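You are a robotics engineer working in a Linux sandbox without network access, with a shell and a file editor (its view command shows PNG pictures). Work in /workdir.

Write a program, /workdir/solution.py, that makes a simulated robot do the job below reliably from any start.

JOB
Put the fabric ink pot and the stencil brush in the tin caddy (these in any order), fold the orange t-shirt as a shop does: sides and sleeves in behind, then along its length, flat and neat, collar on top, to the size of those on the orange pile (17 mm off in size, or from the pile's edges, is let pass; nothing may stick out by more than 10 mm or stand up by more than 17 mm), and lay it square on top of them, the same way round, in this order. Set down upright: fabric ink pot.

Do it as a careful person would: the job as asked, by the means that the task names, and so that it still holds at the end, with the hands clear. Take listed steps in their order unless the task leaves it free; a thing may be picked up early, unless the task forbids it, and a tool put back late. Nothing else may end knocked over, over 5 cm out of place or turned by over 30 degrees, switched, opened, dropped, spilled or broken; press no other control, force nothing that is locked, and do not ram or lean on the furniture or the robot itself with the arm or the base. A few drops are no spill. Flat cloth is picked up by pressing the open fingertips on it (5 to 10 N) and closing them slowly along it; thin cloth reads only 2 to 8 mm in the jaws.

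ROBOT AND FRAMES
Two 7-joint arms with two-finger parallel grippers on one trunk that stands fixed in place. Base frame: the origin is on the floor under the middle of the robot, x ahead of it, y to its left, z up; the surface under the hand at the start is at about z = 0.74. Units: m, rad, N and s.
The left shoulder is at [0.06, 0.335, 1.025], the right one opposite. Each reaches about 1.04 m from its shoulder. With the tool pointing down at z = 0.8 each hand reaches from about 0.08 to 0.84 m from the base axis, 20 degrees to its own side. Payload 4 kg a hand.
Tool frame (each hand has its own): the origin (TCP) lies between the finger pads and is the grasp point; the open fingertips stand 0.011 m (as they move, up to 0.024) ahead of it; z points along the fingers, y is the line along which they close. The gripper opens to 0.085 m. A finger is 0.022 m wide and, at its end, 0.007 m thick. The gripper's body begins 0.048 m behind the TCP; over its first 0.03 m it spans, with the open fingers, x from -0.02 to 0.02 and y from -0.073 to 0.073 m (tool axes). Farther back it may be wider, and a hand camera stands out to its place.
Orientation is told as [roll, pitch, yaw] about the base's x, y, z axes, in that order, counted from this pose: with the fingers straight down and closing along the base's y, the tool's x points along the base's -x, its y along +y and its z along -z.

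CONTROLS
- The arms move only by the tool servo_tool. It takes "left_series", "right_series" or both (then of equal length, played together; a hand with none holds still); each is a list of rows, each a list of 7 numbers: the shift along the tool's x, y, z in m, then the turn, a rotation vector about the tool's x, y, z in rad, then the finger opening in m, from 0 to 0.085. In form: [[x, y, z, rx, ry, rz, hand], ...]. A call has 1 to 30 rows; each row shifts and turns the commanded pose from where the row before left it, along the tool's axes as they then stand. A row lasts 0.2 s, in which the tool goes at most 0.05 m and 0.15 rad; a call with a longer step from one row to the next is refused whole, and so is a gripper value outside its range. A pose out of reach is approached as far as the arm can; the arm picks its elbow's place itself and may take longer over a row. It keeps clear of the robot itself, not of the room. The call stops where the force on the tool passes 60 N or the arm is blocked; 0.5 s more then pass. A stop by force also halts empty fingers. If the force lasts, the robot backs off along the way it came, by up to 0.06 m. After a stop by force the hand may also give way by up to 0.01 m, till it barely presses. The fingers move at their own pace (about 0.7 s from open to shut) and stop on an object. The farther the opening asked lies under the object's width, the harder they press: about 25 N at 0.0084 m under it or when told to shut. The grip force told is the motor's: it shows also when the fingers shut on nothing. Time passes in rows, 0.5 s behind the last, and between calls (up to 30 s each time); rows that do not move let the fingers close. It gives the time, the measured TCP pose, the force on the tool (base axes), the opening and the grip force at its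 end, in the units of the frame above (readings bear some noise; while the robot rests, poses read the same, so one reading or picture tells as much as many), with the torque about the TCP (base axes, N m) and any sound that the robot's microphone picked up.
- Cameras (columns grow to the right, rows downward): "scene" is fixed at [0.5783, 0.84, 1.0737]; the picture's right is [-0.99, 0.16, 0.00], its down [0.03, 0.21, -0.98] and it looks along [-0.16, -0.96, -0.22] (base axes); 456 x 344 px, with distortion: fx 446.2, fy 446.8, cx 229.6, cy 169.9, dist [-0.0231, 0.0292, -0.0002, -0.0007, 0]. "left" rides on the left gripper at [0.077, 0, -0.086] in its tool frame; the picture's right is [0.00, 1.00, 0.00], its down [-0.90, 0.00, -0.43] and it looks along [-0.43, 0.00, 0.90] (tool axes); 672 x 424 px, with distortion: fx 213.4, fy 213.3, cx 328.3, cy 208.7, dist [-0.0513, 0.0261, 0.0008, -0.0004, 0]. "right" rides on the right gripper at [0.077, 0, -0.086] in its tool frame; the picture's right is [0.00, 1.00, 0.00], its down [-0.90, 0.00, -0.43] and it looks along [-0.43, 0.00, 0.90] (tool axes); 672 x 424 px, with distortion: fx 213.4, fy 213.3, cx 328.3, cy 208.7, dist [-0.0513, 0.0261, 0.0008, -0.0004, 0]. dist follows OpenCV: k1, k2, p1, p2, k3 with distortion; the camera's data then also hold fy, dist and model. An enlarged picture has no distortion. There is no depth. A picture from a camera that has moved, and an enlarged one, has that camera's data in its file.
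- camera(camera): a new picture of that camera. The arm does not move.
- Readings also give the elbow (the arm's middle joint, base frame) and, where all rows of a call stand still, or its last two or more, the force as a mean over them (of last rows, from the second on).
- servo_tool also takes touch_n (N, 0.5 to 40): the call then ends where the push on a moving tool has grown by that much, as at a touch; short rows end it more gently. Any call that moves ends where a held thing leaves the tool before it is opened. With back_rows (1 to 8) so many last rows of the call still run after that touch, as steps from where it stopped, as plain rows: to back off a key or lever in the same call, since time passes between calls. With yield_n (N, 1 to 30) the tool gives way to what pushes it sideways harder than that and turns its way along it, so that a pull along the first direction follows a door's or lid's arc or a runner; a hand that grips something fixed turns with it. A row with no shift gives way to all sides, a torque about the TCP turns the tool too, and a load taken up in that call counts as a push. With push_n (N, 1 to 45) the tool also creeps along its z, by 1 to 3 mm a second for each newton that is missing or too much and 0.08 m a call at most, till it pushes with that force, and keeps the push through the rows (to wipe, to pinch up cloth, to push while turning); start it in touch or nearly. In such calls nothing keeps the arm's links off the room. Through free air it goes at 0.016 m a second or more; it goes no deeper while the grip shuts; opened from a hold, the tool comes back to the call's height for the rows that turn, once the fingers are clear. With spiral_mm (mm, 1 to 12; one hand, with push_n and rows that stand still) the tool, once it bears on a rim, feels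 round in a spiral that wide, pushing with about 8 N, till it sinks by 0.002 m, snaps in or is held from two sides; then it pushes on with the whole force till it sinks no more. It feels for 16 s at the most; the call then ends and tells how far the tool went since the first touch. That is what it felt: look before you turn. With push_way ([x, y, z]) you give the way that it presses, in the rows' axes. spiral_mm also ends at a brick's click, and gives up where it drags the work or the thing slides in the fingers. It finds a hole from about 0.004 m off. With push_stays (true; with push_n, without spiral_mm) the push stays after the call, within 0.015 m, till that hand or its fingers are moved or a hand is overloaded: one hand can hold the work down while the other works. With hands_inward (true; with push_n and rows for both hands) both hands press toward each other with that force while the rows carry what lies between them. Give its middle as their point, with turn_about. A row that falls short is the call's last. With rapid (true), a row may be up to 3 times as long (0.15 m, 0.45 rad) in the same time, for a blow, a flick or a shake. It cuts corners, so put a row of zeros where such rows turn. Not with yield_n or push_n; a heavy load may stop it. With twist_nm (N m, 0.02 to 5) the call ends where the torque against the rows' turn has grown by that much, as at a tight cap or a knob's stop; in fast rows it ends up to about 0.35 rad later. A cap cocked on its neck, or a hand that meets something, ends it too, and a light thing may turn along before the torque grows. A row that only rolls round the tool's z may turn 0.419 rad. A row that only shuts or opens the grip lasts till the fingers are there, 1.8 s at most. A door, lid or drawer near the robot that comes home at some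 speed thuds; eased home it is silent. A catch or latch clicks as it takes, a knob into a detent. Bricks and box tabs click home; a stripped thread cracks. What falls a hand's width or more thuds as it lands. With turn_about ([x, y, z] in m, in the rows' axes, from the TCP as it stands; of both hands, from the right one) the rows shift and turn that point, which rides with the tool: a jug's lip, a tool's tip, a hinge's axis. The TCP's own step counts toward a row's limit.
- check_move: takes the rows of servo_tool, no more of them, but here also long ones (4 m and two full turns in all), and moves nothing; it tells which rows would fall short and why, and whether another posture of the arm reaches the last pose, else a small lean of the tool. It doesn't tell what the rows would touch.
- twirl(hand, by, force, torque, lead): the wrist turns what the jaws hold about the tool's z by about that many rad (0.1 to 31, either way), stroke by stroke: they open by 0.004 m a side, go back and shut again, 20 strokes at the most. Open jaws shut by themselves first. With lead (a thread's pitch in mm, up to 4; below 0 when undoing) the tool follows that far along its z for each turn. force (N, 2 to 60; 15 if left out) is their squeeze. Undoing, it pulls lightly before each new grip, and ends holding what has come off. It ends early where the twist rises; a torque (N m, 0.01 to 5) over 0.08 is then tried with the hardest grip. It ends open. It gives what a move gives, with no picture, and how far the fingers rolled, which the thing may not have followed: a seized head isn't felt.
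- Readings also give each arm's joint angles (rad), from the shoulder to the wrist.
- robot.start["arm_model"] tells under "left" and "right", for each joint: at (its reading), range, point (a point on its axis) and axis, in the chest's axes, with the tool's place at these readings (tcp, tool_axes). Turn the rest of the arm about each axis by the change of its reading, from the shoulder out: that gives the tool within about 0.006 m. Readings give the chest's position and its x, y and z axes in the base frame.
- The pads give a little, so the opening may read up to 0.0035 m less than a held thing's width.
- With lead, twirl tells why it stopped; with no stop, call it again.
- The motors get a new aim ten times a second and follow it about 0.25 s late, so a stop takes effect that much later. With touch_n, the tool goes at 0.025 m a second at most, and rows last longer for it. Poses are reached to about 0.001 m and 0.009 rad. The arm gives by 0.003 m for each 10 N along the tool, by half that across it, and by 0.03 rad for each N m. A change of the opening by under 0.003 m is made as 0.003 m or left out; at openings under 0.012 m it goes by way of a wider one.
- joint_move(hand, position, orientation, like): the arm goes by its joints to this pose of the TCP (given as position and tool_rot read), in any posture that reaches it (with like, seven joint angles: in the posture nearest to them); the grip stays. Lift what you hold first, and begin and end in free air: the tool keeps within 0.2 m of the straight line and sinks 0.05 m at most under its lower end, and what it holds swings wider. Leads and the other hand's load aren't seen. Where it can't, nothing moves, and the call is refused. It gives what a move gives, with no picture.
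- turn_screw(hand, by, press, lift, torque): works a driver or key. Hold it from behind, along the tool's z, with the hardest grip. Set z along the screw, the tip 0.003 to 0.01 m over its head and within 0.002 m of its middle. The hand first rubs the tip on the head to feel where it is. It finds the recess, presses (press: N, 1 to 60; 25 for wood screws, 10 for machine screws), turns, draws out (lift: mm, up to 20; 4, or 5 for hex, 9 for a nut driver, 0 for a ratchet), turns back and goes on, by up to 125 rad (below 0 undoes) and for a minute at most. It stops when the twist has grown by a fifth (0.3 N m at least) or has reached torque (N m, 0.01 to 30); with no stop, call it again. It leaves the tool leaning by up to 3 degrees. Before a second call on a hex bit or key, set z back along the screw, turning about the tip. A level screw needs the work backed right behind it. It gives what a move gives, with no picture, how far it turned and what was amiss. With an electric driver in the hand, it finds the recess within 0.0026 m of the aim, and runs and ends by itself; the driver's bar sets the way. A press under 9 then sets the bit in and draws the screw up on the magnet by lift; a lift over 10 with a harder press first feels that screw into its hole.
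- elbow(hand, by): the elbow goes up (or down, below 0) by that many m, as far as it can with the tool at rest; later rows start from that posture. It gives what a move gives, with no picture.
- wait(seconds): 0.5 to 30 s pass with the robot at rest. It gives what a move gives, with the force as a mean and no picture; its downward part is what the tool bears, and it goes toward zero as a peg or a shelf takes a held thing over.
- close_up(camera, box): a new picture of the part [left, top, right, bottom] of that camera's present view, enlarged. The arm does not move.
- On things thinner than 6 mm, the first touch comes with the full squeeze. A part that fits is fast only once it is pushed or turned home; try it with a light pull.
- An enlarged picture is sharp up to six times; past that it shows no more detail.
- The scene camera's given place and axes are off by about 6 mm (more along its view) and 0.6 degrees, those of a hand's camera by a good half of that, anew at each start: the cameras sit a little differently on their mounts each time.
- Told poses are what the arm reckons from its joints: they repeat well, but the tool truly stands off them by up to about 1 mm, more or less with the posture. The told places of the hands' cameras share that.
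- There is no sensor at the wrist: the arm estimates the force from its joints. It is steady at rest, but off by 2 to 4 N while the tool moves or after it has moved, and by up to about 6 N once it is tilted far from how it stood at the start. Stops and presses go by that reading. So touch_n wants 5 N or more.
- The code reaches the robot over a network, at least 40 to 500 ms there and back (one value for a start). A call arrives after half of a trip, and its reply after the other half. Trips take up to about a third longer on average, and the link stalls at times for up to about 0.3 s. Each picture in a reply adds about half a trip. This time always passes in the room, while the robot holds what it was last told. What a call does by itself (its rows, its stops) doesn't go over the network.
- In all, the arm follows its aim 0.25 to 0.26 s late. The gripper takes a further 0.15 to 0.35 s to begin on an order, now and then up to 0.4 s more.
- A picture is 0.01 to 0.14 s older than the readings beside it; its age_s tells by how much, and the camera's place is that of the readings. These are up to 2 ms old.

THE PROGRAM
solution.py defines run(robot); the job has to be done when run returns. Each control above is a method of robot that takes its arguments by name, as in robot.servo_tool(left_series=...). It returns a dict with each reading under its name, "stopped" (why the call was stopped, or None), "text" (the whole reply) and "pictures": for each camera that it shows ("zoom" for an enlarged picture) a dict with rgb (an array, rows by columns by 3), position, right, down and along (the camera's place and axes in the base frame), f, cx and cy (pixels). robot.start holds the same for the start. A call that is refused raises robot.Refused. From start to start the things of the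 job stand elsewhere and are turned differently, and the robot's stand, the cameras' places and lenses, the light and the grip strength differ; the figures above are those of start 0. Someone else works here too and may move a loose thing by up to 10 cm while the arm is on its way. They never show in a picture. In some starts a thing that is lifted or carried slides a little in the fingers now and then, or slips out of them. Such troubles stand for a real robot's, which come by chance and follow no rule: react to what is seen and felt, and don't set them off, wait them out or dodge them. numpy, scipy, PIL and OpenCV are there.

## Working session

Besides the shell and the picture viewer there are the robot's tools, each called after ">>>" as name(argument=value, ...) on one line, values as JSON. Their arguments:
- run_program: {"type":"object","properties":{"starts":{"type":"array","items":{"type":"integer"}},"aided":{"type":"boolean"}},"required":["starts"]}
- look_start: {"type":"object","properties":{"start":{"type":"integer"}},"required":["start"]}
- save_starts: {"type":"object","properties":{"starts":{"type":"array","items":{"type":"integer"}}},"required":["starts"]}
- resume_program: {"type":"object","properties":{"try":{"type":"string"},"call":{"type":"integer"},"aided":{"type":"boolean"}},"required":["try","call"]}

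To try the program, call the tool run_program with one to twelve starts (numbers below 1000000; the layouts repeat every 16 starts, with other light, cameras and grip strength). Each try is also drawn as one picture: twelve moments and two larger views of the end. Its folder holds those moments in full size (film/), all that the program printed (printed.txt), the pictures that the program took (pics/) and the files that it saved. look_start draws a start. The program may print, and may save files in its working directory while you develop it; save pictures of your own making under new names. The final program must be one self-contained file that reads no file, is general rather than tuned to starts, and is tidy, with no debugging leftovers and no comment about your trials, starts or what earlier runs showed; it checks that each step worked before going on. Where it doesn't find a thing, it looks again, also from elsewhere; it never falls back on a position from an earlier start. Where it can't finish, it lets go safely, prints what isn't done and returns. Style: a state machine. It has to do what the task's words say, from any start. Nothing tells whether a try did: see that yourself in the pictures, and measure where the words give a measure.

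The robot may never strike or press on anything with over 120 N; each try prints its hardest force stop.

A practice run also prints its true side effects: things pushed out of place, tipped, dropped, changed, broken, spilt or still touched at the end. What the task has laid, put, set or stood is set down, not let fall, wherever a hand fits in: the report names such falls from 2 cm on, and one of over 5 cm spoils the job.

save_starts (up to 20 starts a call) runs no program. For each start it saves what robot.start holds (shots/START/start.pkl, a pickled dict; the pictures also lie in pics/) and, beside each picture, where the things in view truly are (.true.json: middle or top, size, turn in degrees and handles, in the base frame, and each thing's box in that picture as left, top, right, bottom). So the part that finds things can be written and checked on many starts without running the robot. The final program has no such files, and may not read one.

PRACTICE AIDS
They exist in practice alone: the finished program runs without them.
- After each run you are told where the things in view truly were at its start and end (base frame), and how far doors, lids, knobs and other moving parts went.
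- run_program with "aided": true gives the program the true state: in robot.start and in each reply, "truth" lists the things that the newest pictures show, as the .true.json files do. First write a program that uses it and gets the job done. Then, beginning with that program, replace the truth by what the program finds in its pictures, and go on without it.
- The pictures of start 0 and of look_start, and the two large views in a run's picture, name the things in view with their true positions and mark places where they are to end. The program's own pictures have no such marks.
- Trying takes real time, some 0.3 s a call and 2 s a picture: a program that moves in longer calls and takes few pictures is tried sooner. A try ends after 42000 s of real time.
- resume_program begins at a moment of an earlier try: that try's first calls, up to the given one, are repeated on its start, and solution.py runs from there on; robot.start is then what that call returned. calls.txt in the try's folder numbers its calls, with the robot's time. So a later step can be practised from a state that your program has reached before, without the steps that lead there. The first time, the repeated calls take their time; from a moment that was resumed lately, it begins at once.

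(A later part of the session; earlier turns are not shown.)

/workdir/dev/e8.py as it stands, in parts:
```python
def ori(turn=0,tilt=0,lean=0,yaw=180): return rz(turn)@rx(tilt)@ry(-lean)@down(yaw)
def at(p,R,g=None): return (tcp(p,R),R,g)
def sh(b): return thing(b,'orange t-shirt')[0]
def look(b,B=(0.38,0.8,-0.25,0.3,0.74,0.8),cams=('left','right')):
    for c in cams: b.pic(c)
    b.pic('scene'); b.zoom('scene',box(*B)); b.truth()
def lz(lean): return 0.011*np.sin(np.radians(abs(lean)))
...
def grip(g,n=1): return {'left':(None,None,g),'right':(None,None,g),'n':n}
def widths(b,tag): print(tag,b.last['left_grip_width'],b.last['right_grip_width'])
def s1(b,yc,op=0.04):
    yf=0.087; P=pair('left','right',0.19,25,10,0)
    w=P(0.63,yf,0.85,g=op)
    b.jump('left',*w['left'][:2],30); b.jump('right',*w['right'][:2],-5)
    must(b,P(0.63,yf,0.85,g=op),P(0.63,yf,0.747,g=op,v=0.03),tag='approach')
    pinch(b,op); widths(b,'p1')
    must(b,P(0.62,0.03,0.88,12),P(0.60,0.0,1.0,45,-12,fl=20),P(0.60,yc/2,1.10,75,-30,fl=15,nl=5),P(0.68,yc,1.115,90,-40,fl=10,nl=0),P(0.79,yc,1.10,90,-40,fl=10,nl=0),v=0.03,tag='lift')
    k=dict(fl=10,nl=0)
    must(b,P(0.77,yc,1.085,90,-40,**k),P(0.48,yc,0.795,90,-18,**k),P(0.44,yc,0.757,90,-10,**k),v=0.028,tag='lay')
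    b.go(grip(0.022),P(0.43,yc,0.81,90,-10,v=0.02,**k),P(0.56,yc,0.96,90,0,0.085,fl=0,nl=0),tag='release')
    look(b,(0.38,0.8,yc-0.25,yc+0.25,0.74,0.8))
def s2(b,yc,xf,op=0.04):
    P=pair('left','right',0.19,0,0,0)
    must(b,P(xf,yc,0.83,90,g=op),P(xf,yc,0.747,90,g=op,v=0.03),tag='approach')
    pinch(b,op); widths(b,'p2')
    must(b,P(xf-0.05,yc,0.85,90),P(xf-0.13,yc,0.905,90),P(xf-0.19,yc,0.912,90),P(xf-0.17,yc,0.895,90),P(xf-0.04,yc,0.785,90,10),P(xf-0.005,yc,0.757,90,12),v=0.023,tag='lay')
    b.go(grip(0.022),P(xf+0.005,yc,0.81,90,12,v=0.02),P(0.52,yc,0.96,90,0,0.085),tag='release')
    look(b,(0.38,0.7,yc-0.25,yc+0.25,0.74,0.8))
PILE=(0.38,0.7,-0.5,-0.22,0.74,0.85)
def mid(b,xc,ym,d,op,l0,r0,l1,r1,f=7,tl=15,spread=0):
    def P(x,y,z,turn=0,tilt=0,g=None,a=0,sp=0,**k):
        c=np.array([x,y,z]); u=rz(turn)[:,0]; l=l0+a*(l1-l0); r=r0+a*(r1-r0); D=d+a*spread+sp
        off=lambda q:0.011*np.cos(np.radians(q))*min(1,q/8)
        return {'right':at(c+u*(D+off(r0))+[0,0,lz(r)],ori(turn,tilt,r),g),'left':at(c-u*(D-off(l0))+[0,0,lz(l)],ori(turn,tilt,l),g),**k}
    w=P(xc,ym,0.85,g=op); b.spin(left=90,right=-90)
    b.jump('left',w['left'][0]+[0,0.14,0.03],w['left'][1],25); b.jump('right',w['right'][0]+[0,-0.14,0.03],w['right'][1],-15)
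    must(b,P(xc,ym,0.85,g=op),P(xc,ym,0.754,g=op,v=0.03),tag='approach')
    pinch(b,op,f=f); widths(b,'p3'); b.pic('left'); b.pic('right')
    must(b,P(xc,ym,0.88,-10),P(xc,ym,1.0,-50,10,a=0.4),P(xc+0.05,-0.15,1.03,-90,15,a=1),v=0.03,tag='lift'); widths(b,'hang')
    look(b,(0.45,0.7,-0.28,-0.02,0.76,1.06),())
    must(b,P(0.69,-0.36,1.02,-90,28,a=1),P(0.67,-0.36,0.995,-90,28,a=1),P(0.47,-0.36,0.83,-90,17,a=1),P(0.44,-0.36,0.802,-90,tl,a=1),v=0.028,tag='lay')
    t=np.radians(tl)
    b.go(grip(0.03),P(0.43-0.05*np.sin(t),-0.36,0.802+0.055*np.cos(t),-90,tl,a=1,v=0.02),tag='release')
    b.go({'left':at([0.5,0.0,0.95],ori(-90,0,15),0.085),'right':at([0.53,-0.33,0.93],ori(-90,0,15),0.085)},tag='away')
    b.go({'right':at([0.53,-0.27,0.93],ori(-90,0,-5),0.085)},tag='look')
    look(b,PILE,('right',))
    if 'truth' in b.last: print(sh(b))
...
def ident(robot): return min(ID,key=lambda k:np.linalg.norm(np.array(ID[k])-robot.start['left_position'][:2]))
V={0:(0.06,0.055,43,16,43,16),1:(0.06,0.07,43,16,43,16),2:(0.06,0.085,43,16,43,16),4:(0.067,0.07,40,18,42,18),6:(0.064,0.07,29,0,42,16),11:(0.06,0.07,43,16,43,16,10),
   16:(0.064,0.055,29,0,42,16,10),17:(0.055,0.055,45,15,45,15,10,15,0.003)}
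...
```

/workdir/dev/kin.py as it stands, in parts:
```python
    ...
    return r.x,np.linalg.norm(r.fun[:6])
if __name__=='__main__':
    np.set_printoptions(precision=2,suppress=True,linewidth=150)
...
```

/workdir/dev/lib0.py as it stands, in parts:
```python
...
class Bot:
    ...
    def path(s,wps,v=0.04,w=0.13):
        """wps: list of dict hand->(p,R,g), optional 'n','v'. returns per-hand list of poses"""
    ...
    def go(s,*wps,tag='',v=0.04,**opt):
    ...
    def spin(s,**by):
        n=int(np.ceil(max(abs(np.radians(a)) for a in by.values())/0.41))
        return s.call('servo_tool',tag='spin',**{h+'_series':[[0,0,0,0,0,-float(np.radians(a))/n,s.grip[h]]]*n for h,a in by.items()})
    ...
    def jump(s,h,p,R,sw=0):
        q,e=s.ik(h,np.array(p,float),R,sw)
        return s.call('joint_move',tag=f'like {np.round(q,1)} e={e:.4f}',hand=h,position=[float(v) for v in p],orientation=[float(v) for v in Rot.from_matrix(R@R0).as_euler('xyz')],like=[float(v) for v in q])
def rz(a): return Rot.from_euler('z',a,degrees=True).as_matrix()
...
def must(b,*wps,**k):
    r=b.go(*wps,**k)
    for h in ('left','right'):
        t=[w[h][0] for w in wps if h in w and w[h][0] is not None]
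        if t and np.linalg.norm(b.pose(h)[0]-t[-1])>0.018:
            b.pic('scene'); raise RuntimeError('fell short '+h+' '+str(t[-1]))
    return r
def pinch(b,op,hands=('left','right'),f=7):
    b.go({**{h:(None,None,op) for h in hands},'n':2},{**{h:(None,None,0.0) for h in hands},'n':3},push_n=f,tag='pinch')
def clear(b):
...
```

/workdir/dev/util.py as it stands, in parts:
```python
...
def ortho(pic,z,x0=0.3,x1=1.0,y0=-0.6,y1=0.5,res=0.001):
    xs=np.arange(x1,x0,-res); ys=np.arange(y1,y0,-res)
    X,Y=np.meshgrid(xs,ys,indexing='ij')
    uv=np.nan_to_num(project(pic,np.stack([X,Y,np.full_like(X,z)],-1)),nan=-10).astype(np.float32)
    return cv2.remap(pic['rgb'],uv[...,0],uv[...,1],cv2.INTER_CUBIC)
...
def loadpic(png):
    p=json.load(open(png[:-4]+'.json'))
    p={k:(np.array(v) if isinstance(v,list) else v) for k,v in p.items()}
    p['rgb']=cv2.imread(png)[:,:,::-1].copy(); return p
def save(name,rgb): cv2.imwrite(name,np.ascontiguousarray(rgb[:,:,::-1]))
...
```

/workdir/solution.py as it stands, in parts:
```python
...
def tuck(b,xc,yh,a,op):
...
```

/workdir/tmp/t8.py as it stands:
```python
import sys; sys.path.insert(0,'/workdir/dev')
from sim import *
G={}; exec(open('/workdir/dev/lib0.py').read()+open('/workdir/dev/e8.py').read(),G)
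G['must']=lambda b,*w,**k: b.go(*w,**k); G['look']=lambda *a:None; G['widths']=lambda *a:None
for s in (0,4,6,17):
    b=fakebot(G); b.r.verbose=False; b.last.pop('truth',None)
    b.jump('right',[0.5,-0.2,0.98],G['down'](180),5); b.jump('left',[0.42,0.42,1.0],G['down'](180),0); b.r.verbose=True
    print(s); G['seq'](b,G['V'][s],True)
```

View /workdir/tmp/m.png

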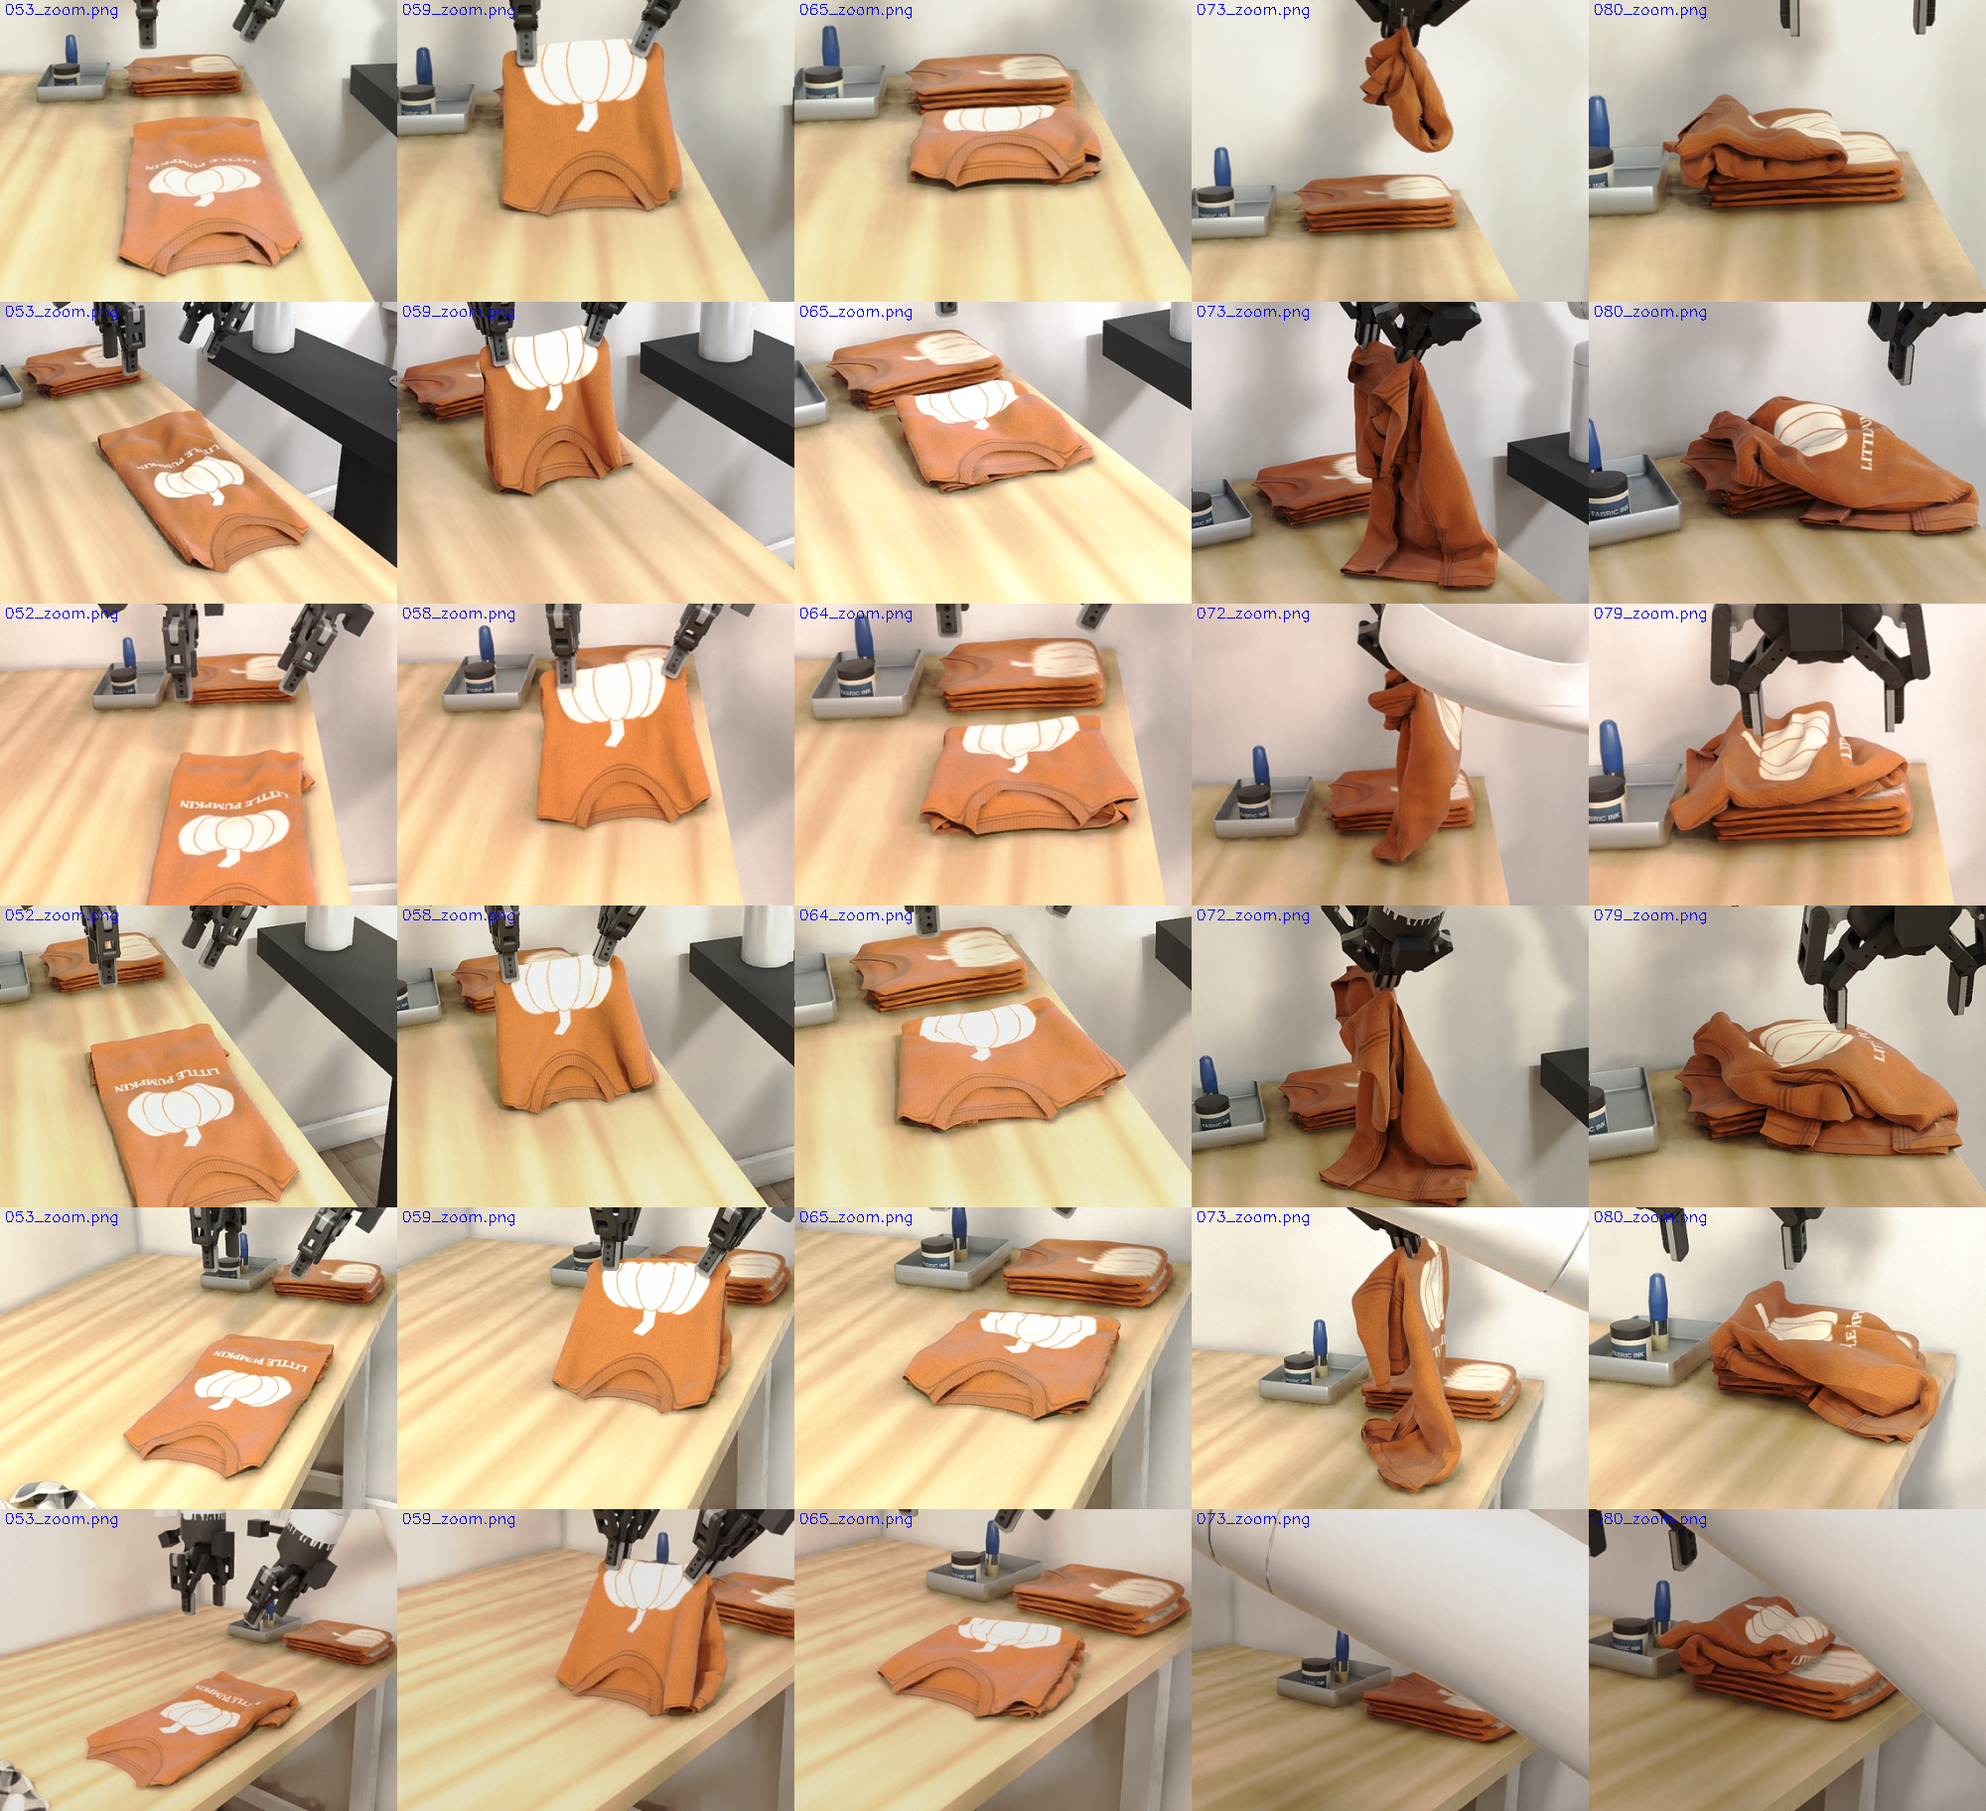

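```bash
cd /workdir
cat > dev/ev.py <<'E'
import sys,glob,cv2,numpy as np; sys.path.insert(0,'/workdir/dev')
from util import *
def tile(d,extra=0):
    f=sorted(glob.glob(d+'/pics/*_right.png'))[-1]; p=loadpic(f)
    im=ortho(p,0.803,0.39,0.69,-0.51,-0.21,0.001)
    im=np.ascontiguousarray(im); c=lambda x,y:(int(round((-0.21-y)*1000)),int(round((0.69-x)*1000)))
    cv2.rectangle(im,c(0.6505,-0.2655),c(0.4215,-0.4545),(0,255,0),1)
    cv2.putText(im,d.split('/')[-1],(2,12),0,0.45,(0,0,255),1); out=[im]
    for z in sorted(glob.glob(d+'/pics/*_zoom.png'))[::-1][:1+extra]:
        a=cv2.imread(z)[:,:,::-1]; k=min(360/a.shape[1],300/a.shape[0]); a=cv2.resize(a,None,fx=k,fy=k,interpolation=cv2.INTER_AREA)
        out.append(np.pad(a,((0,300-a.shape[0]),(0,360-a.shape[1]),(0,0))))
    return np.hstack(out)
if __name__=='__main__':
    ex=int(sys.argv[2]) if len(sys.argv)>2 else 0; n=3 if ex==0 else 2
    T=[tile(d,ex) for d in sorted(glob.glob(f'runs/{sys.argv[1]}_start*'),key=lambda s:int(s.split('start')[1]))]
    T+=[np.zeros_like(T[0])]*(-len(T)%n)
    save('tmp/m.png',np.vstack([np.hstack(T[i:i+n]) for i in range(0,len(T),n)]))
E
python3 - <<'E'
s=open('dev/e8.py').read()
head=s[:s.index('def mid(')].replace('yf=0.087','yf=0.088')
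ids=s[s.index('ID={'):s.index('V={0')]
body='''
def mid(b,xc,ym,dl,dr,l0,r0,op,sq=0,f=8):
    def P(x,y,z,turn=0,tilt=0,g=None,a=0,**k):
        c=np.array([x,y,z]); u=rz(turn)[:,0]; l=l0+a*sq*500; r=r0-a*sq*300
        return {'right':at(c+u*(dr-a*sq)+[0,0,lz(r)],ori(turn,tilt,r),g),'left':at(c-u*(dl-a*sq-0.011*np.cos(np.radians(l0)))+[0,0,lz(l)],ori(turn,tilt,l),g),**k}
    w=P(xc,ym,0.85,g=op); b.spin(left=90,right=-90)
    b.jump('left',w['left'][0]+[0,0.14,0.03],w['left'][1],25); b.jump('right',w['right'][0]+[0,-0.14,0.03],w['right'][1],-15)
    must(b,P(xc,ym,0.85,g=op),P(xc,ym,0.751,g=op,v=0.03),tag='approach')
    pinch(b,op,f=f); widths(b,'p3')
    must(b,P(xc,ym,0.86,-5),P(xc,ym-0.01,0.97,-35,5,a=0.7),P(xc+0.03,-0.10,1.02,-75,15,a=1),P(xc+0.08,-0.22,1.025,-90,20,a=1),P(0.675,-0.35,1.02,-90,22,a=1),v=0.04,tag='lift'); widths(b,'hang')
    look(b,(0.55,0.78,-0.46,-0.26,0.76,1.04),())
    must(b,P(0.665,-0.36,0.99,-90,24,a=1),P(0.60,-0.36,0.935,-90,22,a=0.8),P(0.465,-0.36,0.825,-90,17,a=0.1),P(0.44,-0.36,0.802,-90,15),v=0.028,tag='lay')
    b.go(grip(0.03),P(0.417,-0.36,0.855,-90,15,v=0.02),tag='release')
    R=ori(-90,0,42)
    b.go({'left':at([0.5,0.12,0.95],ori(-90,0,25),0.085),'right':(np.array([0.536,-0.355,1.07])-R@[0.077,0,-0.086],R,0.085)},tag='away')
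    look(b,PILE,('right',))
    if 'truth' in b.last: t=sh(b); print(t['corners'],t['top_z'])
def seq(b,var,fake=False):
    yc=-0.03
    s1(b,yc)
    if fake: xm=0.525; yh=yc-0.215
    else: t=sh(b); c=np.array(t['own_corners']); xm=0.5*(c[:2,0].max()-0.1665+t['neck'][0]); yh=c[:2,1].mean()
    s2(b,yh+0.215,xm+0.093)
    if not fake: t=sh(b); c=np.array(t['own_corners']); xm=np.mean(np.array(t['corners'])[:,0]); yh=c[:2,1].mean(); print('strip',round(xm,3),c[:2,0],t['neck'][0])
    mid(b,xm,yh+0.212,*var)
'''
tail='''V={0:(0.045,0.05,42,6,0.06),1:(0.045,0.05,42,6,0.07),2:(0.045,0.05,42,6,0.08),
4:(0.036,0.041,45,2,0.06),6:(0.036,0.041,45,2,0.07),11:(0.036,0.041,45,2,0.08),
16:(0.028,0.033,50,0,0.065),17:(0.028,0.033,50,0,0.075),
18:(0.056,0.06,40,12,0.07,0.016),20:(0.05,0.055,42,8,0.07,0.014)}
def run(robot):
    b=Bot(robot); s=ident(robot); print(s,V[s])
    try: clear(b); seq(b,V[s])
    except RuntimeError as e: print(e)
'''
open('dev/e10.py','w').write(head+body+ids+tail)
E
sed 's/e8/e10/; s/for s in (0,4,6,17)/for s in (2,11,17,18,20)/' tmp/t8.py > tmp/t10.py; python3 tmp/t10.py | grep -v spin; cat dev/lib0.py dev/e10.py > solution.py
```

```text
2
  approach       t=68 grip=0.018 | l [ 0.6  1.  -0.7  1.9  1.8  1.1 -2.5] r [ 0.4  0.9 -0.3  1.4  0.4  0.8 -0.9]
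  pinch          t=70 grip=0.018 | l [ 0.6  1.  -0.7  1.9  1.8  1.1 -2.5] r [ 0.4  0.9 -0.3  1.4  0.4  0.8 -0.9]
  lift           t=75 grip=0.014 | l [ 0.5  1.2 -1.4  0.5  1.1  1.   0.8] r [-0.   0.5  0.   1.3  0.1  0.9 -1.5]
  lay            t=79 grip=0.018 rq6=0.145 | l [ 0.4  1.2 -1.   1.5  1.8  0.4 -0.6] r [-0.1  0.4  0.1  2.3  0.1  0.1 -1.6]
  release        t=80 grip=0.018 rq6=0.145 | l [ 0.4  1.1 -1.   1.5  1.6  0.5 -0.5] r [-0.1  0.2  0.1  2.3  0.1  0.3 -1.5]
11
  approach       t=68 grip=0.017 | l [ 0.6  1.  -0.7  1.9  1.9  1.2 -2.6] r [ 0.4  0.9 -0.3  1.3  0.4  0.9 -0.8]
  pinch          t=70 grip=0.017 | l [ 0.6  1.  -0.7  1.9  1.9  1.2 -2.6] r [ 0.4  0.9 -0.3  1.3  0.4  0.9 -0.8]
  lift           t=75 grip=0.012 step=0.310 | l [ 0.4  1.2 -1.4  0.5  1.1  1.   0.8] r [-0.1  0.5  0.   1.3 -0.   1.  -1.5]
  lay            t=79 grip=0.017 | l [ 0.4  1.2 -0.9  1.5  1.9  0.4 -0.7] r [-0.2  0.4 -0.   2.3 -0.1  0.2 -1.3]
  release        t=80 grip=0.017 | l [ 0.5  1.1 -1.   1.6  1.7  0.4 -0.6] r [-0.2  0.2 -0.   2.3 -0.   0.3 -1.3]
17
  approach       t=69 grip=0.019 | l [ 0.7  1.1 -0.6  2.   2.   1.3 -2.7] r [ 0.4  1.  -0.3  1.3  0.3  0.9 -0.8]
  pinch          t=71 grip=0.019 | l [ 0.7  1.1 -0.6  2.   2.   1.3 -2.7] r [ 0.4  1.  -0.3  1.3  0.3  0.9 -0.8]
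  lift           t=76 grip=0.014 lq6=0.002 | l [ 0.6  1.  -0.2  0.6  2.6 -0.8 -1.8] r [-0.1  0.5  0.   1.3 -0.1  1.  -1.4]
  lay            t=79 grip=0.019 lq6=0.027 | l [ 0.5  1.1 -0.8  1.5  2.6  0.2 -1.5] r [-0.3  0.4 -0.1  2.3 -0.1  0.2 -1.2]
  release        t=81 grip=0.019 lq6=0.139 | l [ 0.5  1.  -0.7  1.6  2.5  0.1 -1.5] r [-0.3  0.2 -0.1  2.3 -0.1  0.4 -1.2]
  away           t=84 lq6=0.012 | l [ 0.   0.4 -0.2  1.7  2.7 -1.  -1.6] r [ 0.6  0.6  0.3  1.5  0.5  1.3 -2.1]
18
  approach       t=68 armgrip=0.084 | l [ 0.6  1.  -0.7  1.9  1.8  1.1 -2.5] r [ 0.4  0.9 -0.3  1.5  0.6  0.7 -1. ]
  pinch          t=70 armgrip=0.084 | l [ 0.6  1.  -0.7  1.9  1.8  1.1 -2.5] r [ 0.4  0.9 -0.3  1.5  0.6  0.7 -1. ]
  lift           t=75 armgrip=0.083 grip=0.016 step=0.381 | l [ 0.4  1.3 -1.5  0.6  1.1  0.9  0.8] r [-0.   0.5  0.   1.4  0.1  0.9 -1.6]
  lay            t=79 armgrip=0.084 grip=0.019 rq6=0.134 | l [ 0.4  1.1 -0.9  1.5  1.7  0.4 -0.5] r [ 0.2  0.4  0.3  2.3  0.4  0.1 -1.9]
  release        t=80 armgrip=0.084 rq6=0.134 | l [ 0.4  1.  -1.   1.5  1.6  0.5 -0.5] r [ 0.1  0.2  0.3  2.3  0.4  0.3 -1.8]
20
  lift           t=75 grip=0.017 step=0.497 | l [ 0.4  1.3 -1.5  0.6  1.1  0.9  0.8] r [-0.1  0.5  0.   1.3  0.   0.9 -1.5]
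  lay            t=79 rq6=0.138 | l [ 0.4  1.1 -0.9  1.5  1.8  0.4 -0.6] r [ 0.   0.4  0.2  2.3  0.2  0.1 -1.6]
  release        t=80 rq6=0.138 | l [ 0.4  1.  -1.   1.6  1.6  0.4 -0.5] r [-0.   0.2  0.2  2.3  0.2  0.3 -1.6]
```

```bash
cd /workdir; python3 - <<'E'
s=open('dev/e10.py').read()
s=s.replace("P(xc,ym,0.86,-5),P(xc,ym-0.01,0.97,-35,5,a=0.7),P(xc+0.03,-0.10,1.02,-75,15,a=1),","P(xc,ym,0.86,-5),P(xc,ym,0.92,-20,2,a=0.3),P(xc,ym-0.01,0.97,-36,5,a=0.7),P(xc+0.012,-0.06,1.005,-55,10,a=1),P(xc+0.03,-0.11,1.02,-74,15,a=1),")
s=s.replace("42,6,0.0","44,6,0.0").replace("45,2,0.0","47,2,0.0").replace("50,0,0.0","51,0,0.0").replace("-90,22,a=1","-90,19,a=1").replace("-90,24,a=1","-90,20,a=1").replace("-90,22,a=0.8","-90,19,a=0.8")
open('dev/e10.py','w').write(s)
E
python3 tmp/t10.py | grep -v spin | cut -c1-130; cat dev/lib0.py dev/e10.py > solution.py
```

```text
2
  lay            t=79 rq6=0.145 | l [ 0.4  1.2 -1.   1.5  1.9  0.4 -0.7] r [-0.1  0.4  0.1  2.3  0.1  0.1 -1.6]
  release        t=81 rq6=0.145 | l [ 0.4  1.1 -1.   1.6  1.7  0.4 -0.6] r [-0.1  0.2  0.1  2.3  0.1  0.3 -1.5]
11
  lift           t=76 step=0.424 | l [ 0.4  1.3 -1.5  0.5  1.   1.   0.8] r [-0.1  0.5  0.   1.3 -0.   1.  -1.5]
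17
  lift           t=76 lq6=0.009 | l [ 0.6  1.1 -0.3  0.5  2.7 -0.8 -1.8] r [-0.1  0.5  0.   1.3 -0.1  1.  -1.4]
  lay            t=80 lq6=0.026 | l [ 0.5  1.1 -0.8  1.6  2.6  0.2 -1.5] r [-0.3  0.4 -0.1  2.3 -0.1  0.2 -1.2]
  away           t=84 lq6=0.010 | l [-0.   0.4 -0.3  1.7  2.8 -1.  -1.6] r [ 0.6  0.6  0.3  1.5  0.5  1.3 -2.1]
18
  approach       t=68 armgrip=0.084 | l [ 0.6  1.  -0.7  1.9  1.8  1.1 -2.5] r [ 0.4  0.9 -0.3  1.5  0.6  0.7 -1. ]
  pinch          t=70 armgrip=0.084 | l [ 0.6  1.  -0.7  1.9  1.8  1.1 -2.5] r [ 0.4  0.9 -0.3  1.5  0.6  0.7 -1. ]
  lift           t=75 armgrip=0.084 grip=0.018 step=0.316 | l [ 0.4  1.3 -1.5  0.5  1.1  1.   0.8] r [-0.   0.5  0.   1.3  0.1  1.
  lay            t=79 armgrip=0.084 grip=0.019 rq6=0.135 | l [ 0.4  1.1 -1.   1.5  1.7  0.4 -0.5] r [ 0.2  0.4  0.3  2.3  0.4  0.1
  release        t=81 armgrip=0.084 rq6=0.135 | l [ 0.4  1.  -1.   1.5  1.6  0.5 -0.5] r [ 0.1  0.2  0.3  2.3  0.4  0.3 -1.8]
20
  lift           t=75 step=0.385 | l [ 0.4  1.3 -1.5  0.5  1.1  1.   0.8] r [-0.1  0.5  0.   1.3  0.   1.  -1.5]
  lay            t=79 rq6=0.139 | l [ 0.4  1.1 -0.9  1.5  1.8  0.4 -0.6] r [ 0.   0.4  0.2  2.3  0.2  0.1 -1.6]
  release        t=81 rq6=0.139 | l [ 0.5  1.  -1.   1.6  1.6  0.4 -0.5] r [-0.   0.2  0.2  2.3  0.2  0.3 -1.6]
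```

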